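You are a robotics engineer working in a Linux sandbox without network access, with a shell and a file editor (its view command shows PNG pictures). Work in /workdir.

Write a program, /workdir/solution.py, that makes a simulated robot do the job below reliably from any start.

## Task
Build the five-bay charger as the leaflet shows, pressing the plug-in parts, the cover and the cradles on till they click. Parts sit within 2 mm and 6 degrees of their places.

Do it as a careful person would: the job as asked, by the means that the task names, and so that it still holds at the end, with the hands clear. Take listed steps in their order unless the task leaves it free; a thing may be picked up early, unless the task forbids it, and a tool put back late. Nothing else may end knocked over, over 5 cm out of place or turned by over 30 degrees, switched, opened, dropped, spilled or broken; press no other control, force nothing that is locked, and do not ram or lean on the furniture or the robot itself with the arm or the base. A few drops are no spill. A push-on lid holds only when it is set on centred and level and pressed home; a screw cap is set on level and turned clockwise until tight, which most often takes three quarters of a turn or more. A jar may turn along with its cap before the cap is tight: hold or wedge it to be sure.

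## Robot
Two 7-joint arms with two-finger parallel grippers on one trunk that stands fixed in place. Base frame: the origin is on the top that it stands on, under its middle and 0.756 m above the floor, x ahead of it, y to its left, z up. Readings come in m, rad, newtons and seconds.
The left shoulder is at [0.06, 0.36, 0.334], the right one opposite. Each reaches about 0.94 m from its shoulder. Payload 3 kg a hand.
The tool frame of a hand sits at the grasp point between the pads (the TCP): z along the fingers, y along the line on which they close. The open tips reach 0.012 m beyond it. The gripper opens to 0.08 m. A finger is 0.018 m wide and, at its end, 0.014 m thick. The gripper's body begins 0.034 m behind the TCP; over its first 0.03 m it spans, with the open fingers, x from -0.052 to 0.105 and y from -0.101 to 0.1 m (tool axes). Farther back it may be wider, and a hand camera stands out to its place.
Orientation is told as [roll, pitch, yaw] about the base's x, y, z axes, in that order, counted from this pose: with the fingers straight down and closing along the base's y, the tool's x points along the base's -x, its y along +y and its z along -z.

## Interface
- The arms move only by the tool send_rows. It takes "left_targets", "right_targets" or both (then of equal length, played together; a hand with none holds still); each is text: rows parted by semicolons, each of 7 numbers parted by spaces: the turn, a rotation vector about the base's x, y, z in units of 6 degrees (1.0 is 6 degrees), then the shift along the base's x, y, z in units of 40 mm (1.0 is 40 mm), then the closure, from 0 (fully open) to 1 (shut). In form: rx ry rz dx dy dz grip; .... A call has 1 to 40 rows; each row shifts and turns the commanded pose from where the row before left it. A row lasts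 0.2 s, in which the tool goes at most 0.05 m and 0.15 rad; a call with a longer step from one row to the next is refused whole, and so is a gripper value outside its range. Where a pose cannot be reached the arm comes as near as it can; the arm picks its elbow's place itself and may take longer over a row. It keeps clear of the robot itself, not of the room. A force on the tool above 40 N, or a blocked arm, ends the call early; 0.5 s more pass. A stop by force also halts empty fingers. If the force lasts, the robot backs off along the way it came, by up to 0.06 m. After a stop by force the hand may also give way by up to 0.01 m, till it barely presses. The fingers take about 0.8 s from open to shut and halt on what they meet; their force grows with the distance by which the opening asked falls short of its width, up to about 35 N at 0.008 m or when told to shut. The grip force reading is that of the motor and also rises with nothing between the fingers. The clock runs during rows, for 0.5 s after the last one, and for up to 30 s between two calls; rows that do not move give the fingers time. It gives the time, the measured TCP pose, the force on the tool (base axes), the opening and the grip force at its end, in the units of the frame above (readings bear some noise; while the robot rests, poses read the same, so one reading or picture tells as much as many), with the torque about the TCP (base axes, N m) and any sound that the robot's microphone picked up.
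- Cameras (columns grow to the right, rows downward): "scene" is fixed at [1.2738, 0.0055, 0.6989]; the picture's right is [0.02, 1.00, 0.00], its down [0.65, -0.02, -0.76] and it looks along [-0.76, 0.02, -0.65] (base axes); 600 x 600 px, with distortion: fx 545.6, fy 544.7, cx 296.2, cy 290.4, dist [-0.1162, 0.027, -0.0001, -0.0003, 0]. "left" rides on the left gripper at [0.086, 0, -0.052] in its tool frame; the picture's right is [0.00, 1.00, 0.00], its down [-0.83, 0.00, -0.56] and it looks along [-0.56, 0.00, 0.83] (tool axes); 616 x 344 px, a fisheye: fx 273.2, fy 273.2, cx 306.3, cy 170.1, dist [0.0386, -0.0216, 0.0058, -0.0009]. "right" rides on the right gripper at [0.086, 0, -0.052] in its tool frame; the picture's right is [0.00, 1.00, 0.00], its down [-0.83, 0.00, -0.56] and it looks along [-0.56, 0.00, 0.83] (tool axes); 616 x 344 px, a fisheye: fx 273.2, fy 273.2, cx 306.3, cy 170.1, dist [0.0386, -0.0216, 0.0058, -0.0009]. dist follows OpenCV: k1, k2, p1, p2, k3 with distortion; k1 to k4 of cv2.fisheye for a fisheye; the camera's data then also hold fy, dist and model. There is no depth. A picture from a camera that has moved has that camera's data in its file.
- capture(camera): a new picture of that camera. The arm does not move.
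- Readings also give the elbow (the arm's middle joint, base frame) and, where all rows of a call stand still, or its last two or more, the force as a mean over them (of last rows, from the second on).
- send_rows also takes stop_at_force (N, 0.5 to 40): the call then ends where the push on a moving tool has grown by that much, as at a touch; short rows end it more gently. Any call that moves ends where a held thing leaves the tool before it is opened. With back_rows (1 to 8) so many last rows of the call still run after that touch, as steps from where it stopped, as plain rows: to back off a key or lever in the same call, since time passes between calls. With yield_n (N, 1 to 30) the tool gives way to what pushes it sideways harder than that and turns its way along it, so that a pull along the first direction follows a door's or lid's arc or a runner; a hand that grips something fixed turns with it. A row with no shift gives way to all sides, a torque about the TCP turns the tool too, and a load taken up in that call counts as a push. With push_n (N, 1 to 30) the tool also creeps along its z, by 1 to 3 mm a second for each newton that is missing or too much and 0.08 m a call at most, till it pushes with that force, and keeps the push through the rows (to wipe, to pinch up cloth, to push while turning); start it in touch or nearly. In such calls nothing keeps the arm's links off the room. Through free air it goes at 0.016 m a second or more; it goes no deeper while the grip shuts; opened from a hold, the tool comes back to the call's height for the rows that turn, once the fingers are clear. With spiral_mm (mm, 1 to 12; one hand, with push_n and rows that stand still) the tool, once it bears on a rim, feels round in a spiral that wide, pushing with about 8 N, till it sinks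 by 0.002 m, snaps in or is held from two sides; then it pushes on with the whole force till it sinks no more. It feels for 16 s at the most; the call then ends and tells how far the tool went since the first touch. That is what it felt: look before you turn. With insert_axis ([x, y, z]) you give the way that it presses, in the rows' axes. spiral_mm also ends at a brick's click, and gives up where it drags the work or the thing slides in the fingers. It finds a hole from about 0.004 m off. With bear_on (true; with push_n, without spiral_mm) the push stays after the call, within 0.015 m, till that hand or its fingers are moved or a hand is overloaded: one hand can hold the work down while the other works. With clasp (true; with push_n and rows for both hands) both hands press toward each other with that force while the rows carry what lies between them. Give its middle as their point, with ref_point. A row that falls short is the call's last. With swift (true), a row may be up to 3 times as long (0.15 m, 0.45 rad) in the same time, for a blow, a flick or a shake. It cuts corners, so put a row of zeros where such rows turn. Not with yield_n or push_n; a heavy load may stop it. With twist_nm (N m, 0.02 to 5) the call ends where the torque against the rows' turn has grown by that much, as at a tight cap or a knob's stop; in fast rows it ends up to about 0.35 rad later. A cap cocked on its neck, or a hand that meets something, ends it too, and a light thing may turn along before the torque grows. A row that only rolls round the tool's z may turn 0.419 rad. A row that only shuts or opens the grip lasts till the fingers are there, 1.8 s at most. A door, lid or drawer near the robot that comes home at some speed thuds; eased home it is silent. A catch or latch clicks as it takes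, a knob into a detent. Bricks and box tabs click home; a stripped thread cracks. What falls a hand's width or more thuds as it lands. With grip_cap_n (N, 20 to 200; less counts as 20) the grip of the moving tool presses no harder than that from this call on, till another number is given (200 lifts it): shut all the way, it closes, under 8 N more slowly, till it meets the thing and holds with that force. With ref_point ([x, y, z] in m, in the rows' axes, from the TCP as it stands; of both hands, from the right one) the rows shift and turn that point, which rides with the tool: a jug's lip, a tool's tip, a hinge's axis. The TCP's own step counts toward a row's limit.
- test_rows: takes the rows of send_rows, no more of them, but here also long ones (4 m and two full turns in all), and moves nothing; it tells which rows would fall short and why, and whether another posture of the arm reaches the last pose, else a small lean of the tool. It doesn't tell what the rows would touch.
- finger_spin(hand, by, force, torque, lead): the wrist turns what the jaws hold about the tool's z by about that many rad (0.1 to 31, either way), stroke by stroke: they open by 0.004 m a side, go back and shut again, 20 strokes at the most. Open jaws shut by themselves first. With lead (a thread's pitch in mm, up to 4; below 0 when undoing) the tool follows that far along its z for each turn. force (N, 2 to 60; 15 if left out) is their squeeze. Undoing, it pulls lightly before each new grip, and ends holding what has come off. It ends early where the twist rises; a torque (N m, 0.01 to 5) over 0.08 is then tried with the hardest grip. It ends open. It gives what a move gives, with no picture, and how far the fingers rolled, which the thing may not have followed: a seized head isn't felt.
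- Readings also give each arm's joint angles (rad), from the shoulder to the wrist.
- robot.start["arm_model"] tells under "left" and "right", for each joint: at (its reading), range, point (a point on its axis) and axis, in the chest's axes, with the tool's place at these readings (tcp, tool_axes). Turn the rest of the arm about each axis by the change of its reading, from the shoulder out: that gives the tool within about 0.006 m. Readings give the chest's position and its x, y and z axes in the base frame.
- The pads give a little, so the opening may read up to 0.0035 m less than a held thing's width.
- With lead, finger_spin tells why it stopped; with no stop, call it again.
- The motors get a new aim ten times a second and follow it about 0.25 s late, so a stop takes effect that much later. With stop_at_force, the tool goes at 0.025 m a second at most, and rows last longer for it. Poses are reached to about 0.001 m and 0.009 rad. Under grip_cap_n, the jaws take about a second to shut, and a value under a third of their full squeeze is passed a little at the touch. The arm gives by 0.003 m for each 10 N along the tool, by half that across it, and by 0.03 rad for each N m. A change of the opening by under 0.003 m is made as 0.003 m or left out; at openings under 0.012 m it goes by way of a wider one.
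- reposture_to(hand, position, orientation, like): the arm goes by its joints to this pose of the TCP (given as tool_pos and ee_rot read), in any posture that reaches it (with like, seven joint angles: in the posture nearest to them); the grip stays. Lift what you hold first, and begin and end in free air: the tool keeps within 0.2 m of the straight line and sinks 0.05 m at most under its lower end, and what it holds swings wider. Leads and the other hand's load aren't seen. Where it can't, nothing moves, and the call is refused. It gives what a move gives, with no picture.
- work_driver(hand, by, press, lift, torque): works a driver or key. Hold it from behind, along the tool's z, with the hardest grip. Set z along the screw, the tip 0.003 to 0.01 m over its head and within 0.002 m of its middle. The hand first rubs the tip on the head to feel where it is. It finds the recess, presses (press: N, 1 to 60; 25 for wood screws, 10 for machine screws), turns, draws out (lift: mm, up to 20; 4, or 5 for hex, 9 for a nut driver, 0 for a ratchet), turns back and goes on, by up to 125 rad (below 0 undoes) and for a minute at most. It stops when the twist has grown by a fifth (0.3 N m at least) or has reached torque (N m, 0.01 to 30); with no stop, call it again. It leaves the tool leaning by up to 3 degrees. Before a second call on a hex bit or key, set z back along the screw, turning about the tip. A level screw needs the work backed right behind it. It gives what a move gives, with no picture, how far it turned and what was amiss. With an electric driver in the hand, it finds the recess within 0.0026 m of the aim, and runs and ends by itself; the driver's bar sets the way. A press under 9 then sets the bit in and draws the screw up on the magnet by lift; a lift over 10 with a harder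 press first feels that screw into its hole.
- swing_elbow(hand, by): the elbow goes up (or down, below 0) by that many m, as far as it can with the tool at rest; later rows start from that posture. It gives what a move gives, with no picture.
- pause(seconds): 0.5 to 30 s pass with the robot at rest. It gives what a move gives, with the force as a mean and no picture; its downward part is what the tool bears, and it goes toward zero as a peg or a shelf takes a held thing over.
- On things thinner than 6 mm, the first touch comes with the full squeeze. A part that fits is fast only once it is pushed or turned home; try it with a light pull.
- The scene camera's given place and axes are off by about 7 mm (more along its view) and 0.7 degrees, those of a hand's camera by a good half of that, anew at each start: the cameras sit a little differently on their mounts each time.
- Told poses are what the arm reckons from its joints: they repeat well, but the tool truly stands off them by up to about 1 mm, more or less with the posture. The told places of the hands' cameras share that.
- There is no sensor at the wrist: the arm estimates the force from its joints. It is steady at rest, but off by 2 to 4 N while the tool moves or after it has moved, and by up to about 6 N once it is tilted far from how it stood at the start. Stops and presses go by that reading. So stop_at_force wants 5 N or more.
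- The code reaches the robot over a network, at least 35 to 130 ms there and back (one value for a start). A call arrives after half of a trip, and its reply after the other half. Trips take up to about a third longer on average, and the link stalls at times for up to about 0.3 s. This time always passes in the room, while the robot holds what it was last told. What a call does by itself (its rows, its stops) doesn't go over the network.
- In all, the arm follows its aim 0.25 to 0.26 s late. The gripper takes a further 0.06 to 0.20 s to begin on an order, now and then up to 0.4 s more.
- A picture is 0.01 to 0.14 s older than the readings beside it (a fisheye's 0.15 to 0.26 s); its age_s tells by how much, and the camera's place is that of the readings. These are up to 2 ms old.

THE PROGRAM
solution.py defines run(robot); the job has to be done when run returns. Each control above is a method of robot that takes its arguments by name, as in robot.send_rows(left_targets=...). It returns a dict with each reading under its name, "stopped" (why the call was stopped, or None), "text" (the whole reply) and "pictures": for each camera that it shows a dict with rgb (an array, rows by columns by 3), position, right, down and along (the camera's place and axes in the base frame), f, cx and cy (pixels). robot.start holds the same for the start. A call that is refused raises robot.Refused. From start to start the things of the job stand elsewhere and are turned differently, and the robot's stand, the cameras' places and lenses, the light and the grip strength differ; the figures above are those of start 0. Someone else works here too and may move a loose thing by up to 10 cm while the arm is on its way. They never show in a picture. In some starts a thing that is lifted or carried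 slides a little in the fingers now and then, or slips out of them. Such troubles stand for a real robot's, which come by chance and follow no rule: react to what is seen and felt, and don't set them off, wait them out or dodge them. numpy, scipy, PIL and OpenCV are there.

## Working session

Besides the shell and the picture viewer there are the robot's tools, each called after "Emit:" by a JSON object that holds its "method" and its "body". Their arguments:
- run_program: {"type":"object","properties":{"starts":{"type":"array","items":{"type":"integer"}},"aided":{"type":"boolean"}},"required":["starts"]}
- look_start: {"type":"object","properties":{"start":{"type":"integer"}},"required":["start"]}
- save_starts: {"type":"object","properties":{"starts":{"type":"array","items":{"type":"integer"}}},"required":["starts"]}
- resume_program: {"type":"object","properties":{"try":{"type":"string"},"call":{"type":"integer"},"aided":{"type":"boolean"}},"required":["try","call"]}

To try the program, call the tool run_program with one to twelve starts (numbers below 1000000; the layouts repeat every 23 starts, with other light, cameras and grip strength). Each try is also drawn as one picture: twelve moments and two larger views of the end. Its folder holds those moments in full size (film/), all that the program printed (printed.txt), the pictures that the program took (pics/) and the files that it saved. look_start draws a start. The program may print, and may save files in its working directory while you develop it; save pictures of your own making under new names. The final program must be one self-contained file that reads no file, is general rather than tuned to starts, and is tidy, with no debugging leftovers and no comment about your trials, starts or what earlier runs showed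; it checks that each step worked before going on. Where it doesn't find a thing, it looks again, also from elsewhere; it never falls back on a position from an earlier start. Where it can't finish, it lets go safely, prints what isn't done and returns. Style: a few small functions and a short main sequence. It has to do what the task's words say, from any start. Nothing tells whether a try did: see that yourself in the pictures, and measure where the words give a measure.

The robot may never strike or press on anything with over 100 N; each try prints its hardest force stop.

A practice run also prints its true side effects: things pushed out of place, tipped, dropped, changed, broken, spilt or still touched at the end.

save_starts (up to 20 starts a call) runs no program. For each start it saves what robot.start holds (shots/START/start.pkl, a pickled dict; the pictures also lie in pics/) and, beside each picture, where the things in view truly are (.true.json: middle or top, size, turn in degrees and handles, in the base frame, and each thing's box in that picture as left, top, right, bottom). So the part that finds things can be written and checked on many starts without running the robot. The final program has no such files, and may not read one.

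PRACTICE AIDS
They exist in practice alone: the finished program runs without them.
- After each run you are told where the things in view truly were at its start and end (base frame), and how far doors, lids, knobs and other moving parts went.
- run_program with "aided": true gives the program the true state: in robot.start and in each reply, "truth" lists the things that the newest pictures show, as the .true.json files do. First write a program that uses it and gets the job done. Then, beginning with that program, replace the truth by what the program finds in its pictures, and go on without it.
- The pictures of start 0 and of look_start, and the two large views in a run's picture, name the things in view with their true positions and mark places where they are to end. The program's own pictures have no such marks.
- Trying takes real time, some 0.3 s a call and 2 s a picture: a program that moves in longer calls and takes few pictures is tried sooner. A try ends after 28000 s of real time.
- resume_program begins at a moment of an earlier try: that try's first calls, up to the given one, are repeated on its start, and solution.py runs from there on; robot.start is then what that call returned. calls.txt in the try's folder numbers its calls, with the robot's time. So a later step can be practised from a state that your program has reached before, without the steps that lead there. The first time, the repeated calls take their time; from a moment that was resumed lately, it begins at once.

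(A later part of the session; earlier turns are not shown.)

```bash
cd /workdir; cat src/30_vision.py src/40_arm.py
```

```text
# ---------------------------------------------------------------- fitting shapes to pictures

NEAR = (6, 4, 3, 2, 2, 1.5, 1.5)
WIDE = (16, 14, 12, 10, 8, 6) + NEAR


def told_pose(picture):
    left, _, right = np.linalg.svd(np.c_[picture["right"], picture["down"], picture["along"]])
    return pose(np.array(picture["position"]) * 1000, left @ right)


class View:
    """A picture, the pose of its camera, and the parts of the hand that stand in front of it."""

    def __init__(self, picture, frame, own=()):
        self.picture, self.pose, self.own, self.grains = picture, frame, list(own), {}
        self.light = cv2.GaussianBlur((picture["rgb"] / np.float32(255)) ** 2.2, (0, 0), 0.7)
        self.image = 255 * self.light ** (1 / 2.2)
        self.focus = np.array([picture["f"], picture["fy"]])
        self.centre = np.array([picture["cx"], picture["cy"]])
        self.fisheye = picture["model"] == "fisheye"
        self.bend = np.array(picture["dist"])[[3, 2, 1, 0] if self.fisheye else [4, 1, 0]]

    @property
    def eye(self):
        return self.pose[:3, 3]

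    def project(self, points):
        local = (points - self.eye) @ self.pose[:3, :3]
        aside = np.hypot(local[..., 0], local[..., 1]) + 1e-9
        angle = np.arctan2(aside, local[..., 2])
        angle = np.minimum(angle, 1.7) if self.fisheye else np.tan(np.minimum(angle, 0.9))
        radius = angle * np.polyval(np.r_[self.bend, 1], angle ** 2)
        return local[..., :2] * (radius / aside)[..., None] * self.focus + self.centre

    def slope(self, points):
        """The pixels of points, and how they move per mm."""
        pixels = self.project(points)
        return pixels, np.stack([self.project(points + axis * 0.01) - pixels for axis in (X, Y, Z)], -1) * 100

    def grain(self, blur):
        """At each pixel, the doubled angle across an edge as a complex number, of size near 1 if the edge is clear."""
        blur = 1.5 ** max(-1, round(np.log(blur) / np.log(1.5)))
        if blur not in self.grains:
            image = cv2.GaussianBlur(self.image, (0, 0), blur)
            down, right = np.gradient(image * (1 + blur), axis=(0, 1))
            doubled = (right + 1j * down) ** 2
            self.grains[blur] = doubled.sum(2) / (abs(doubled).sum(2) + (4 + 0.1 * image.mean(2)) ** 2)
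        return self.grains[blur]

    def sees(self, points, things):
        """Whether each point lies in the picture, hidden by none of the things."""
        pixels = self.project(points)
        seen = (pixels > 6).all(1) & (pixels < np.array(self.image.shape[1::-1]) - 7).all(1)
        if self.fisheye:
            seen &= norm(pixels - self.centre, axis=1) < 280
        for thing in placed(self.pose, self.own) + list(things):
            near = np.flatnonzero(seen)
            near = near[norm(np.cross(unit(points[near] - self.eye), thing.middle - self.eye), axis=1)
                        < thing.shape.radius]
            if len(near):
                back = inv(thing.pose)
                seen[near] = ~blocked(thing.shape.boxes, apply(back, self.eye), apply(back, points[near]))
        return seen

    def edges(self, thing, others=()):
        """The thing's edge points that show here, bar those that a thin face crowds against another edge."""
        points, faces = apply(thing.pose, thing.shape.points), thing.shape.faces @ thing.pose[:3, :3].T
        slope = self.slope(points)[1]
        along = np.einsum("nij,nj->ni", slope, unit(np.cross(faces[:, 0], faces[:, 1])))
        width = abs(np.einsum("ni,nij,nfj->nf", unit(along)[:, ::-1] * (1, -1), slope, faces))
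        facing = (np.einsum("nfj,nj->nf", faces, points - self.eye) > 0).sum(1)
        clear = (facing == 1) | ((facing == 2) & (width.min(1) > 3.5))
        chosen = np.flatnonzero(clear & (norm(along, axis=1) > 0.2 * norm(slope, axis=(1, 2))))
        return chosen[self.sees(points[chosen], [thing] + [t for t in others if t is not thing])]

    def match(self, thing, chosen, reach):
        """For edge points: how their pixel moves with the pose, how far off the picture's edge is, its strength."""
        faces = thing.shape.faces[chosen]
        points = apply(thing.pose, thing.shape.points[chosen] + thing.shape.bevel * unit(faces).sum(1))
        pixels, slope = self.slope(points)
        along = unit(np.einsum("nij,nj->ni", slope, np.cross(faces[:, 0], faces[:, 1]) @ thing.pose[:3, :3].T))
        across = along[:, ::-1] * (1, -1)
        steps = np.arange(-np.ceil(reach) - 1.5, np.ceil(reach) + 1.6, 0.5)
        line = pixels[:, None] + across[:, None] * steps[:, None]
        profile = sum(sample(self.light, line + along[:, None] * shift) for shift in (-1.5, 0, 1.5)) / 3
        rise = norm(profile[:, 2:] - profile[:, :-2], axis=2)
        before, here, after = rise[:, :-2], rise[:, 1:-1], rise[:, 2:]
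        contrast = ((here >= before) & (here > after)) * here / np.sqrt(abs(profile[:, 2:-2]).mean(2) + 0.005)
        best = np.arange(len(points)), (np.sqrt(contrast) * np.exp(-(steps[2:-2] / reach) ** 2)).argmax(1)
        before, here, after, contrast = before[best], here[best], after[best], contrast[best]
        miss = steps[2:-2][best[1]] + (contrast > 0) * (after - before) / np.maximum(8 * here - 4 * (before + after), 1e-9)
        return points, np.einsum("ni,nij->nj", across, slope), miss, contrast ** 2 / (contrast ** 2 + 0.05 ** 2)


def sample(image, pixels):
    return cv2.remap(image, pixels.astype(np.float32), None, cv2.INTER_CUBIC, borderMode=cv2.BORDER_REPLICATE)


def spread(turn, shift, axes=np.eye(3)):
    """The weight of a guessed pose that may be off by so many degrees and mm about and along the axes."""
    both = np.kron(np.eye(2), axes[:3, :3])
    return both @ np.diag(1 / np.r_[np.ones(3) * turn * DEG, np.ones(3) * shift] ** 2) @ both.T


def fit(sightings, frame, prior, others=(), reaches=NEAR):
    """Move a frame, and the things that ride on it, till their edges lie on those in the views.

    sightings are pairs of a view and a thing. Returns the frame and the weight of the evidence.
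    """
    now, weight = frame, np.zeros((6, 6))
    for turn, reach in enumerate(reaches):
        moved = placed(now @ inv(frame), [thing for _, thing in sightings])
        if turn % 3 == 0:
            still = [t for t in others if not any(t is thing for _, thing in sightings)]
            shown = [view.edges(thing, still + [t for (v, _), t in zip(sightings, moved) if v is view])
                     for (view, _), thing in zip(sightings, moved)]
        weight, drive = np.zeros((6, 6)), prior @ offset(now, frame)
        for (view, _), thing, chosen in zip(sightings, moved, shown):
            if len(chosen):
                points, pull, miss, strength = view.match(thing, chosen, reach)
                rows = np.c_[np.cross(points - now[:3, 3], pull), pull]
                trust = strength / (1 + (3 * miss / reach) ** 2) * (1.5 / reach) ** 2
                weight += rows.T @ (rows * trust[:, None])
                drive += rows.T @ (trust * miss)
        now = nudged(now, np.linalg.solve(weight + prior, drive))
    return now, weight


def anchor(view, marks, prior, others):
    """Correct the pose of a view's camera by things whose poses are known."""
    seen, _ = fit([(view, mark) for mark in marks], view.pose, prior, others)
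    view.pose = view.pose @ inv(seen) @ view.pose


def agreement(thing, views, others=()):
    """The share of the thing's edges that the views show where they should be. Its far ends count most."""
    marks, weights = [], []
    for view in views:
        chosen = view.edges(thing, others)
        if len(chosen):
            _, pull, miss, strength = view.match(thing, chosen, 2.5)
            left = miss
            for _ in range(3):  # the camera may stand a little off its reckoned place
                trust = strength * np.exp(-(left / 2) ** 2) / len(miss)
                left = miss - pull @ np.linalg.solve(pull.T * trust @ pull + 0.2 * np.eye(3), pull.T * trust @ miss)
            marks += list(np.sqrt(strength) * np.exp(-left ** 2))
            weights += list(400 + norm(thing.shape.points[chosen] - thing.shape.middle, axis=1) ** 2)
    return np.dot(marks, weights) / (sum(weights) + 2500)


def likeness(shape, frames, shifts, views, blur):
    """A quick score for the shape in each of the frames, moved by each of that frame's shifts."""
    total = 0
    for view in views:
        sight = view.eye - frames[:, :3, 3] - frames[:, :3, :3] @ shape.middle
        chosen = shape.outlines[(np.einsum("na,nab->nb", sight, frames[:, :3, :3]) @ SIGHTS.T).argmax(1)]
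        pixels, slope = view.slope(shape.points[chosen] @ frames[:, :3, :3].mT + frames[:, None, :3, 3])
        ways = np.cross(shape.faces[:, 0], shape.faces[:, 1])[chosen] @ frames[:, :3, :3].mT
        along = (unit(np.einsum("npia,npa->npi", slope, ways)) @ (1, -1j)).astype(np.complex64)
        grain = np.pad(view.grain(blur * view.focus[0] / norm(sight[0])), 1)
        column, row = (np.clip(pixels[:, None, :, i] + shifts @ slope[:, :, i].mT + 1.5, 0, grain.shape[1 - i] - 1)
                       .astype(int) for i in (0, 1))
        total = total - (grain[row, column] @ along[..., None] ** 2)[..., 0].real / chosen.shape[1]
    return total / len(views)


def likeliest(shape, frames, shifts, views, blur, count=1):
    """The best few of those poses, no two of them turned nearly alike."""
    shifts = np.broadcast_to(shifts, (len(frames), *shifts.shape[-2:]))
    scores = np.concatenate([likeness(shape, frames[n:n + 50], shifts[n:n + 50], views, blur)
                             for n in range(0, len(frames), 50)])
    found = []
    for n in np.argsort(-scores.max(1)):
        if len(found) < count and all(norm(offset(frames[n], other)[:3]) > 20 * DEG for other in found):
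            found.append(pose(shifts[n, scores[n].argmax()]) @ frames[n])
    return found


# ---------------------------------------------------------------- an arm

# Balls round the right arm stretched straight up, from its shoulder: link, x, y, z, radius.
BALLS = np.array([(1, 0, 0, 130, 65), (1, 0, 0, 230, 60), (2, 82, -50, 316, 60), (2, 82, 50, 316, 60),
                  (3, 0, 0, 400, 60), (3, 0, 0, 470, 60), (4, 0, 45, 520, 55), (4, 0, 85, 580, 40),
                  (4, 0, 90, 635, 40), (4, 0, 72, 700, 58), (5, 0, 0, 700, 55), (5, -85, 0, 670, 52),
                  (5, -85, 0, 715, 52), (6, -88, 0, 770, 50), (6, -133, -45, 782, 30)])


class Trouble(Exception):
    """A step did not go as meant."""


class Arm:
    """An arm's kinematics, its latest readings and its simple moves."""

    def __init__(self, robot, side):
        self.robot, self.side, self.mount = robot, side, MOUNT
        self.load, self.width, self.source, self.clicked = [], 0, None, False
        model, chest = robot.start["arm_model"][side], np.array(robot.start["chest position"])
        self.limits = np.array(model["range"]).T
        self.axes, self.pivots = unit(np.array(model["axis"])), (model["point"] + chest) * 1000
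        stretch = self.links(-np.array([model["at"]]))[0]
        self.axes = np.einsum("jab,jb->ja", stretch[:, :3, :3], self.axes)
        self.pivots = np.array([apply(link, pivot) for link, pivot in zip(stretch, self.pivots)])
        self.stretched = stretch[-1] @ pose((model["tcp"] + chest) * 1000, np.transpose(model["tool_axes"]))
        self.balls = self.pivots[0] + BALLS[:, 1:4] * (1, 1 if side == "right" else -1, 1)
        self.parked = np.array([0.35 if side == "right" else 0, -0.3, 0, 1.5, 0, 1.94, 0])
        self.read(robot.start)
        self.jaws = min(self.opening, 80)

    def links(self, joints):
        """For each posture, how each link has moved from the stretched arm."""
        moves = np.tile(np.eye(4), (len(joints), 7, 1, 1))
        for j, (axis, pivot) in enumerate(zip(self.axes, self.pivots)):
            cross, angle = np.cross(np.eye(3), axis), joints[:, j, None, None]
            moves[:, j, :3, :3] += np.sin(angle) * cross + (1 - np.cos(angle)) * (cross @ cross)
            moves[:, j, :3, 3] = pivot - moves[:, j, :3, :3] @ pivot
            if j:
                moves[:, j] = moves[:, j - 1] @ moves[:, j]
        return moves

    def tools(self, joints):
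        return self.links(joints)[:, -1] @ self.stretched

    def body(self, joints):
        links = self.links(joints)[:, BALLS[:, 0]]
        return np.einsum("njab,jb->nja", links[..., :3, :3], self.balls) + links[..., :3, 3]

    def solve(self, goals, start=None):
        """Elbow-up postures for the tool poses, and the strain of each, which is infinite if out of reach."""
        joints = np.tile([0, 0.4, 0, 1.8, 0, 0.9, 0] if start is None else start, (len(goals), 1))
        if start is None:
            way = goals[:, :3, 3] - 200 * goals[:, :3, 2] - self.pivots[0]
            joints[:, 0] = np.arctan2(way[:, 1], way[:, 0]) * self.axes[0, 2]
        for turn in range(26):
            links = self.links(joints)
            tools = links[:, -1] @ self.stretched
            axes, pivots = (np.einsum("njab,jb->nja", links[..., :3, :3], v) for v in (self.axes, self.pivots))
            levers = tools[:, None, :3, 3] - pivots - links[..., :3, 3]
            effect = np.concatenate([axes * 300, np.cross(axes, levers)], 2)
            twist = Rotation.from_matrix(goals[:, :3, :3] @ tools[:, :3, :3].mT).as_rotvec()
            miss = np.c_[twist * 300, (goals - tools)[:, :3, 3]]
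            relax = -joints * (0, 0, 0.6, 0, 0.3, 0, 0) * (turn < 21 and start is None)
            rest = miss - np.einsum("nj,nja->na", relax, effect)
            step = relax + (effect @ np.linalg.solve(effect.mT @ effect + 200 * np.eye(6), rest[..., None]))[..., 0]
            joints += step / np.maximum(1, abs(step[:, :6]).max(1, keepdims=True) / 0.4)
            joints[:, :6] = np.clip(joints[:, :6], *self.limits[:, :6])
            joints[:, 3] = np.maximum(joints[:, 3], 0.6)
        if start is None:
            joints[:, 6] -= np.round((joints[:, 6] - self.limits[:, 6].mean()) / (2 * np.pi)) * 2 * np.pi
        spare = np.minimum(joints - self.limits[0], self.limits[1] - joints)
        spare[:, 3] = np.minimum(spare[:, 3], joints[:, 3] - 0.5)
        strain = (np.maximum(0, 1 - spare / 0.5) ** 2).sum(1) * 3 + 0.3 * joints[:, 2] ** 2 + 0.15 * joints[:, 4] ** 2
        return joints, np.where((norm(miss, axis=1) < 1) & (spare.min(1) > 0.1), strain, np.inf)

    def read(self, reply):
        turn = Rotation.from_euler("xyz", reply[self.side + "_ee_rot"]).as_matrix() * (-1, 1, -1)
        self.reply, self.tool = reply, pose(np.array(reply[self.side + "_tool_pos"]) * 1000, turn)
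        self.joints, self.force = np.array(reply[self.side + "_joint angles"]), np.array(reply[self.side + "_ft_force"])
        self.opening, heard = reply[self.side + "_opening"] * 1000, str(reply.get("heard"))
        if "snap" in heard or "pop" in heard:
            self.clicked = heard.rfind("snap") > heard.rfind("pop")
        if self.load and self.opening < self.width - 5:
            raise Trouble(f"the {self.load.pop().shape.name} slipped out of the fingers")
        return not reply["stopped"]

    def rows(self, step, count, **options):
        """Send the same step so many times. Returns whether nothing stopped the arm."""
        row = " ".join(f"{value:.5f}" for value in (*step[:3] / (6 * DEG), *step[3:] / 40, 1 - self.jaws / 80))
        try:
            return self.read(self.robot.send_rows(**{self.side + "_targets": ";".join([row] * count)}, **options))
        except self.robot.Refused as refusal:
            raise Trouble(f"the {self.side} arm refused a move: {refusal}")

    def move(self, goal, pace=20, **options):
        """Go straight to a pose, by at most pace mm a row."""
        step = offset(self.tool, goal)
        count = min(40, int(max(norm(step[:3]) / 0.1, norm(step[3:]) / pace)) + 1)
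        return self.rows(step / count, count, **options)

    def push(self, force, way=-Z, **options):
        self.rows(np.zeros(6), 12, push_n=force, insert_axis=unit(way).tolist(), **options)

    def swing(self, joints):
        """Go by the joints to a posture; in stages if the way curves widely or the robot declines it whole."""
        halfway = (self.joints + joints) / 2
        middle, goal = self.tools(np.array([halfway, joints]))
        turn = Rotation.from_matrix(goal[:3, :3] * (-1, 1, -1)).as_euler("xyz")
        bulge = (middle - (self.tool + goal) / 2)[:3, 3]
        if norm(bulge) < 170 and bulge[2] > -45:
            with contextlib.suppress(self.robot.Refused):
                return self.read(self.robot.reposture_to(hand=self.side, position=(goal[:3, 3] / 1000).tolist(),
                                                         orientation=turn.tolist(), like=joints.tolist()))
        if abs(joints - self.joints).max() < 0.3:
            return self.move(goal)
        return self.swing(halfway) and self.swing(joints)

    def grip(self, jaws):
        if abs(min(jaws, 80) - self.jaws) > 0.5:
            self.jaws = min(jaws, 80)
            self.rows(np.zeros(6), 1)
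```

```bash
cd /workdir; cat src/50_finding.py src/55_parts.py src/60_bench.py
```

```text
# ---------------------------------------------------------------- finding things

def grid(xs, ys, z=0):
    return np.stack(np.broadcast_arrays(*np.meshgrid(xs, ys), z), -1).astype(float)


def find_kit(view):
    """The pose of the light tray with the dark base on it, from a view in the robot's frame."""
    plan = sample(view.image[..., 0], view.project(grid(np.arange(-100, 1200, 4), np.arange(-600, 800, 4))))
    cells = grid(np.arange(-400, 401, 4), np.arange(-400, 401, 4))
    guesses = []
    for heading in np.arange(0, 360, 3) * DEG:
        local = apply(pose(TRAY.middle * (1, 1, 0), -Z * heading), cells)
        outside, base = distance(TRAY.boxes, local), distance(np.array(box(127, 31, 0, 1)), local)
        sketch = np.where(outside > 0, 0.4, base > 0).astype(np.float32)
        near = outside < 25
        sketch = near * (sketch - sketch[near].mean())
        _, score, _, corner = cv2.minMaxLoc(cv2.matchTemplate(plan, sketch, cv2.TM_CCORR))
        guesses.append((score, pose((300 + 4 * corner[0], 4 * corner[1] - 200, 0), Z * heading)))
    best = max(guesses, key=lambda guess: guess[0])[1]
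    options = []
    for turn in (0, np.pi):
        kit = best @ pose(turn=Z * turn) @ pose(-TRAY.middle * (1, 1, 0))
        kit, _ = fit([(view, Thing(shape, kit)) for shape in LANDMARKS], kit, spread((1, 1, 3), 12), reaches=WIDE)
        options.append((agreement(Thing(BASE, kit), [view]), kit))
    return max(options, key=lambda option: option[0])


def find_leaflet(view):
    frames = np.array([pose((0, y, TABLE.high[2]), Z * turn * DEG) @ pose(turn=X * 60 * DEG)
                       for turn in range(-24, 25, 2) for y in range(200, 420, 40)])
    shifts = grid(np.arange(-150, 151, 6), np.arange(-20, 21, 5)).reshape(-1, 3)
    leaflet = Thing(LEAFLET, likeliest(LEAFLET, frames, shifts, [view], 6)[0])
    leaflet.pose, _ = fit([(view, leaflet)], leaflet.pose, spread((0.3, 0.3, 3), (20, 20, 1)), reaches=WIDE[3:])
    return agreement(leaflet, [view]), leaflet


def find_tcp(views):
    """Where the point between the fingers lies in the frame of the camera that took the views."""
    views = [(View(view.picture, np.eye(4)), view.own) for view in views]
    shifts = np.array(list(itertools.product(np.arange(-12, 12.1, 1.5), repeat=3)))
    scores = sum(likeness(FINGER, finger.pose[None], shifts[None], [view], 1.2) for view, own in views for finger in own[:2])
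    shift = pose(shifts[scores.argmax()])
    fingers = [(view, Thing(FINGER, shift @ finger.pose)) for view, own in views for finger in own[:2]]
    return fit(fingers, shift @ inv(MOUNT), spread(0.05, 3))[0][:3, 3]


def find_mount(views, tools, kit):
    """The true place of a hand camera on its tool, and of the kit, from views of the tray and the fingers."""
    tcp = find_tcp(views)
    mount = inv(pose(tcp, MOUNT[:3, :3].T))
    for view, tool in zip(views, tools):
        view.pose = inv(kit) @ tool @ mount
    turns = np.array([pose(turn=Z * turn * DEG) for turn in range(-2, 3)])
    shifts = np.array(list(itertools.product(np.arange(-44, 45, 4.0), repeat=3)))
    scores = sum(likeness(shape, turns, shifts, views, 4) for shape in LANDMARKS)
    turn, shift = np.unravel_index(scores.argmax(), scores.shape)
    kit = kit @ pose(shifts[shift]) @ turns[turn]

    def misfit(steps):
        place, camera = nudged(kit, np.r_[0, 0, steps[:4]]), nudged(mount, steps[4:])
        misses = [root @ offset(seen, view.pose @ inv(tool @ camera) @ place)
                  for view, tool, (seen, root) in zip(views, tools, fits)]
        return np.r_[np.ravel(misses), 10 * apply(camera, tcp)]

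    for reaches in (WIDE[3:], NEAR, NEAR[2:]):
        fits = []
        for view, tool in zip(views, tools):
            view.pose = inv(kit) @ tool @ mount
            seen, weight = fit([(view, Thing(shape, np.eye(4))) for shape in LANDMARKS], np.eye(4),
                               spread(0.3, 2), reaches=reaches)
            fits.append((seen, np.linalg.cholesky(inv(inv(weight + spread(90, 900)) + inv(spread(0.1, 0.5)))).T))
        steps = least_squares(misfit, np.zeros(10), loss="soft_l1", x_scale="jac").x
        kit, mount = nudged(kit, np.r_[0, 0, steps[:4]]), nudged(mount, steps[4:])
    return mount, kit, misfit(np.zeros(10)).std()


def tint(colours, name):
    """How surely, from 0 to 1, each colour is the named one."""
    red, green, blue = np.moveaxis(np.log(np.maximum(colours, 0) + 8), -1, 0)
    bright, neutral = colours.mean(-1), 3 - 10 * abs(blue - red + 0.05)
    tests = {"orange": (10 * (red - green) - 1.5, 10 * (green - blue) - 1),
             "blue": (10 * (blue + 0.6 * red - 1.6 * green) - 0.7, 10 * (blue - red) - 2),
             "green": (10 * (green - red) - 0.5, 10 * (green - blue)),
             "black": (neutral, (105 - bright) / 60),
             "grey": (neutral, (bright - 35) / 30)}
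    return np.clip(np.minimum(*tests[name]), 0, 1)


def cues(part, cells, views, things):
    """A map of where such a part may lie: its colour, and corners that no known thing accounts for."""
    total, count = 0, 0.3
    for view in views:
        shown = view.sees(cells.reshape(-1, 3), things).reshape(cells.shape[:2]).astype(np.float32)
        shown = cv2.erode(shown, np.ones((3, 3))) * (200 / norm(cells - view.eye, axis=-1)) ** 2
        colours = sample(view.image, view.project(cells))
        cue = tint(colours, part.colour)
        if part.colour == "grey":
            down, right = np.gradient(np.log(np.maximum(colours, 0).mean(2) + 20))
            doubled = (shown > 0) * cue * (right + 1j * down) ** 2 / (right ** 2 + down ** 2 + 0.002)
            cue = gaussian_filter(abs(doubled), 3) - 0.8 * abs(gaussian_filter(doubled, 3))
        total, count = total + shown * cue, count + shown
    return gaussian_filter(total / count, part.radius / 6)


def floor_under(points, things):
    """The height of whatever lies level under each point."""
    heights = np.full(points.shape[:-1], TABLE.high[2])
    for thing in things:
        local = apply(inv(thing.pose), points)
        for (xs, ys, zs) in thing.shape.boxes if thing.pose[2, 2] > 0.99 and thing.shape.high[2] < 30 else ():
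            over = (local[..., 0] > xs[0]) & (local[..., 0] < xs[1]) & (local[..., 1] > ys[0]) & (local[..., 1] < ys[1])
            heights[over] = np.maximum(heights[over], zs[1] + thing.pose[2, 3])
    return heights


def lying(part, up, heading):
    """The pose, about its middle, of a part that lies with the given direction up."""
    return pose(turn=Z * heading) @ pose(turn=Rotation.align_vectors([Z], [up])[0].as_matrix()) @ pose(-part.middle)


def share(colour, points, views, things):
    """How much of what the views show at the points is of that colour."""
    colours = [sample(view.image, view.project(points)[None])[0, view.sees(points, things)] for view in views]
    return tint(np.concatenate(colours), colour).sum() / (sum(map(len, colours)) + 1)


def merit(thing, views, things):
    """How well the views bear a part out, in its edges and its colour."""
    part, things = thing.shape, [other for other in things if other is not thing]
    inside = apply(thing.pose, part.points + 0.2 * part.faces.sum(1))[::3]
    score = agreement(thing, views, things) * min(1, 0.4 + share(part.colour, inside, views, things))
    if part is COVER:
        score *= min(1, 0.7 + share("green", apply(thing.pose, STRIPE), views, things))
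    return score


def oddness(thing, things):
    """A discount on a part's merit for leaning, lying upside down, floating, or sinking into what is under it."""
    lean = np.arccos(min(1, (abs(thing.shape.ups) @ abs(thing.pose[2, :3])).max()))
    others = [other for other in things if other is not thing] + [Thing(TABLE, np.eye(4))]
    gap = gaps(apply(thing.pose, thing.shape.hull), others, 5).min()
    return min(lean, 0.08) + 0.05 * (thing.pose[2, 2] < -0.5) + np.clip(0.1 * (abs(gap) - 1.5), 0, 0.3)


def surest(things):
    return max(things, key=lambda thing: thing.merit)


def refine(part, frame, views, things, leaning):
    """The part as fitted to the views from a pose that is nearly right."""
    thing, prior = Thing(part, frame), spread(100 / part.radius, 3) if leaning else spread((0.5, 0.5, 10), (5, 5, 0.2))
    middle, _ = fit([(view, thing) for view in views], frame @ pose(part.middle), prior, things, (4, 3, 3, 2.5, 2.5))
    thing.pose = middle @ pose(-part.middle)
    thing.merit = merit(thing, views, things) - oddness(thing, things)
    return thing


def settle(part, frame, views, things, leaning):
    """Refine a rough pose, by ever finer trials and then by a fit."""
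    free = (leaning, leaning, 1)
    turns = np.array(list(itertools.product(*[range(-n, n + 1) for n in free]))) * min(5, 200 / part.radius) * DEG
    shifts = np.array(list(itertools.product(range(-3, 4), range(-3, 4), range(-2 * leaning, 2 * leaning + 1))))
    for scale in (1, 0.5):
        frames = np.array([nudged(frame @ pose(part.middle), np.r_[turn * scale, 0, 0, 0]) for turn in turns])
        step = 0.04 * part.radius * scale
        frame = likeliest(part, frames @ pose(-part.middle), shifts * step, views, 0.6 * step)[0]
    return refine(part, frame, views, things, leaning)


def recognise(part, spot, views, things, leaning):
    """The part that best explains the views, lying near the spot either flat or leaning."""
    rim = spot + grid(*[np.linspace(-0.7, 0.7, 3) * part.radius] * 2).reshape(-1, 3)
    views = sorted(views, key=lambda view: -view.sees(rim, things).mean() * unit(view.eye - spot)[2] / norm(view.eye - spot))[:4]
    things = [t for t in things if norm(t.middle - spot) < t.shape.radius + part.radius + 60]
    headings = np.arange(0, 360, 12 if part.radius < 35 else 6) * DEG
    leans = [np.array([np.cos(way), np.sin(way), 0]) * lean * DEG
             for lean in (17, 34) for way in np.arange(0, 360, 1020 / lean) * DEG] if leaning else [Z * 0]
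    frames = np.array([pose(spot, lean) @ lying(part, up, heading)
                       for lean in leans for up in part.ups[:1 if leaning else None] for heading in headings
                       if heading < 3.14 or abs(up[2]) < 1 or len(part.twins) == 1])
    span = np.arange(-2 * int(part.radius), 2 * int(part.radius) + 1)
    floor, reach = floor_under(spot + grid(span, span), things), 12 if part is BAR else 7
    shifts = np.tile(grid(*[np.arange(-reach, reach + 1) * 0.08 * part.radius] * 2).reshape(-1, 3), (len(frames), 1, 1))
    for frame, moves in zip(frames, shifts):
        hull = apply(frame, part.hull)
        column, row = np.moveaxis((0.85 * (hull - spot) + moves[:, None] - span[0] + 0.5).astype(int)[..., :2], -1, 0)
        moves[:, 2] = (floor[row, column] - hull[:, 2]).max(1)
    rough = likeliest(part, frames, shifts, views, 0.05 * part.radius, 6)
    if part in (BOARD, COVER):  # they look much the same one bay further on
        rough, leaning = [frame @ pose(X * bay) for frame in rough[:2] for bay in BAYS], True
    return surest(settle(part, frame, views, things, leaning) for frame in rough)


def find_parts(part, count, cells, views, things, guesses=()):
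    """Up to count such parts among the cells or near the guesses, the surest first."""
    cells = cells + Z * (np.ptp(part.boxes[0, 2]) / 2 + (10 if part.radius > 100 else 0))
    cue, options = cues(part, cells, views, things), []
    for _ in range(count + 7):
        peak = np.unravel_index(cue.argmax(), cue.shape)
        if cue[peak] < 0.03 or sum(thing.merit > 0.65 for thing in options) >= count:
            break
        known = things + [thing for thing in options if thing.merit > 0.55]
        best = recognise(part, cells[peak], views, known, False)
        if best.merit < 0.65 and cue[peak] > 0.3:
            best = surest([best, recognise(part, cells[peak], views, known, True)])
        cue[norm(cells - cells[peak], axis=-1) < 0.7 * part.radius] = 0
        if best.merit > 0.55:
            cue[gaps(cells, [best], 6) < 5] = 0
        options.append(best)
    options += [settle(part, guess.pose, views, things, True) for guess in guesses]
    for thing in options:
        thing.merit = merit(thing, views, things) - oddness(thing, things)
    found = []
    for thing in sorted(options, key=lambda thing: -thing.merit):
        if thing.merit > 0.42 and gaps(thing.middle[None], [Thing(part.solid, t.pose) for t in found], 9)[0] > 2:
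            found.append(thing)
    return found[:count]


# ---------------------------------------------------------------- moving and looking about the bench

DOWN = pose(turn=Y * np.pi)


class Bench:
    """The arms and what they know of their surroundings, all kept in the kit's frame."""

    def __init__(self, robot):
        self.robot, self.arms = robot, [Arm(robot, "left"), Arm(robot, "right")]
        self.kit, self.landmarks = np.eye(4), [Thing(shape, np.eye(4)) for shape in LANDMARKS]
        self.workers, self.room, self.loose, self.built = [], [], [], []

    def things(self, but=None):
        return [thing for thing in self.landmarks + self.built + self.loose if thing is not but]

    def host(self, part):
        return next(thing for thing in self.things() if thing.shape is part.host)

    def free_seats(self, part):
        return [seat for seat in part.seats
                if not any(thing.shape is part and norm((thing.pose - seat)[:, 3]) < 20 for thing in self.built)]

    def missing(self, part):
        return len(self.free_seats(part)) - sum(thing.shape is part for thing in self.loose)

    def tool(self, arm):
        return inv(self.kit) @ arm.tool

    def clearance(self, arm, joints, riders, things):
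        """For each posture, the least gap between the things and the arm or what rides on its tool."""
        things, body = things + self.room, apply(inv(self.kit), arm.body(joints))
        return np.minimum(room_for(riders, inv(self.kit) @ arm.tools(joints), things, 15),
                          (gaps(body, things, 80) - BALLS[:, 4]).min(1))

    def route(self, arm, joints):
        """Postures that lead to the given one, lifted as far as it takes to keep clear of everything."""
        ends, riders = np.array([arm.joints, joints]), WRIST + fingers(arm.opening) + arm.load
        things = self.things() + [thing for other in self.arms if other is not arm
                                  for thing in placed(self.tool(other), WRIST + fingers(other.opening))]
        margin = np.clip(self.clearance(arm, ends, riders, things).min() - 1, 0.1, 14)
        lifted = [[arm.solve(raised(arm.tools(end[None])[0], lift)[None], end)[0][0] for end in ends]
                  for lift in (40, 90, 160, 260)]
        for way in [[]] + lifted + [[lifted[-1][0], arm.parked, lifted[-1][1]]]:
            path = np.concatenate([np.linspace(a, b, int(abs(b - a) @ (30, 30, 20, 20, 10, 10, 8)) + 2)
                                   for a, b in zip([arm.joints] + way, way + [joints])])
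            if self.clearance(arm, path, riders, things).min() > margin:
                return way + [joints]
        raise Trouble(f"there is no clear way for the {arm.side} arm")

    def travel(self, arm, joints):
        """Take an arm to a posture, with the other one parked."""
        if abs(arm.joints - joints).max() < 0.1 and joints is arm.parked:
            return
        for other in self.arms:
            if other is not arm and joints is not arm.parked:
                self.travel(other, other.parked)
        for posture in self.route(arm, joints):
            if not arm.swing(posture):
                raise Trouble(arm.reply["stopped"])

    def reach(self, arm, tool):
        self.travel(arm, arm.solve((self.kit @ tool)[None])[0][0])

    def snap(self, arm):
        """A picture from an arm's camera, placed where the arm reckons it to be."""
        picture = self.robot.capture(camera=arm.side)["pictures"][arm.side]
        return View(picture, self.tool(arm) @ arm.mount, placed(inv(arm.mount), fingers(arm.opening, FINGER) + WRIST[:1]))

    def vantage(self, target, height, arms):
        """An arm, and three postures from which its camera sees the target from about that high."""
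        spots = np.array([(-0.6, -0.5, 1), (-0.25, 0, 1), (-0.6, 0.5, 1)])
        choices = list(itertools.product(np.arange(12) * 30 * DEG, (0, 0.4, 0.8), (0, 25, 60)))
        tools = np.array([pose(target, Z * heading) @ DOWN @ pose(turn=Y * tilt) @ pose(-MOUNT[:3, 3] - spot * (height + more))
                          for heading, tilt, more in choices for spot in spots])
        options = []
        for arm in arms:
            joints, strain = arm.solve(self.kit @ tools)
            for (_, tilt, more), trio, strains in zip(choices, joints.reshape(-1, 3, 7), strain.reshape(-1, 3)):
                effort = abs(np.diff(np.r_[[arm.joints], trio], axis=0)).max(1).sum()
                options.append((strains.max() + tilt + more / 30 + 0.3 * effort + 3 * self.arms.index(arm), arm, trio))
        for cost, arm, trio in sorted(options, key=lambda option: option[0]):
            if cost < np.inf and self.clearance(arm, trio, WRIST + fingers(80), self.things()).min() > 14:
                return arm, trio
        raise Trouble("no camera can be brought to look there")

    def look(self, arm):
        """A picture placed by the landmarks in it, which also tells where the kit stands now."""
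        view = self.snap(arm)
        anchor(view, self.landmarks, spread(0.12, 0.5), self.things() + placed(self.tool(arm), arm.load))
        here = pose(view.eye)
        self.kit = levelled(arm.tool @ arm.mount @ inv(view.pose) @ here) @ inv(here)
        return view

    def views(self, target, height):
        arm, trio = self.vantage(np.array(target, float), height, self.workers)
        views = []
        for joints in trio:
            self.travel(arm, joints)
            arm.grip(80)
            views.append(self.look(arm))
        return views


def find_bench(bench):
    """Park the arms, and find the kit and what stands about it."""
    for arm in bench.arms:
        arm.move(raised(arm.tool, 420 - arm.tool[2, 3]), 40)
        arm.swing(arm.parked)
    for camera in ("scene", "right", "left", "scene"):
        picture = bench.robot.capture(camera=camera)["pictures"][camera]
        score, kit = find_kit(View(picture, told_pose(picture)))
        view = View(picture, inv(kit) @ told_pose(picture))
        sure, leaflet = find_leaflet(view)
        if min(score, sure) > 0.45:
            bench.kit = levelled(kit)
            bench.room = [leaflet, Thing(TABLE, np.eye(4)), Thing(OUT_OF_BOUNDS, np.eye(4)), Thing(POLE, inv(bench.kit))]
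            return
    raise Trouble("the kit is nowhere to be seen")


def calibrate(bench):
    """Measure the camera's mount on each arm that reaches the base, the nearer arm first."""
    bench.workers = []
    for arm in sorted(bench.arms, key=lambda arm: norm(arm.pivots[0] - bench.kit[:3, 3])):
        try:
            views, tools = [], []
            for target, height in (((0, 40, 0), 230), ((0, -10, 0), 130)):
                for joints in bench.vantage(np.array(target), height, [arm])[1]:
                    bench.travel(arm, joints)
                    arm.grip(80)
                    views.append(bench.snap(arm))
                    tools.append(arm.tool)
        except Trouble:
            continue
        mount, kit, misfit = find_mount(views, tools, bench.kit)
        note("cal", arm.side, misfit, offset(MOUNT, mount), offset(bench.kit, kit))
        if misfit < 2:
            arm.mount, bench.kit = mount, bench.kit if bench.workers else kit
            bench.workers.append(arm)
    if not bench.workers:
        raise Trouble("neither hand's camera finds the base")


def survey(bench, height):
    """Find all the parts that are not built in yet; first the kit itself, unless it is where it was."""
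    if not bench.workers or agreement(bench.landmarks[1], bench.views((150, 0, 0), 200), bench.things()) < 0.3:
        find_bench(bench)
        calibrate(bench)
    views = []
    for spot in ((0, 40, 0), (-240, 130, 0), (-240, -30, 0), (240, -30, 0), (240, 130, 0)):
        with contextlib.suppress(Trouble):
            views += bench.views(spot, height)
    cells, bench.loose = grid(np.arange(-500, 460, 2), np.arange(-200, 330, 2)), []
    for part in (BOARD, COVER, CRADLE, INLET, BLOCK, BAR, MODULE):
        bench.loose += find_parts(part, bench.missing(part), cells, views, bench.things() + bench.room[:1])
    note("survey", *[(t.shape.name, t.middle.round(), round(t.merit, 2)) for t in bench.loose])


def inspect(bench, part, spot, span, height):
    """Look about a spot, and replace what is known of such parts there by what is seen. Returns those."""
    views = bench.views(spot, height)
    guesses = [thing for thing in bench.loose if thing.shape is part and abs(thing.middle - spot)[:2].max() <= span]
    bench.loose = [thing for thing in bench.loose if thing not in guesses]
    cells = grid(*(spot[:2, None] + np.arange(-span, span + 1, 2)))
    found = find_parts(part, max(bench.missing(part), 1), cells, views, bench.things() + bench.room[:1], guesses)
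    bench.loose += found
    note("inspect", part.name, spot, span, *[(t.middle.round(1), round(t.merit, 2)) for t in found])
    return found
```

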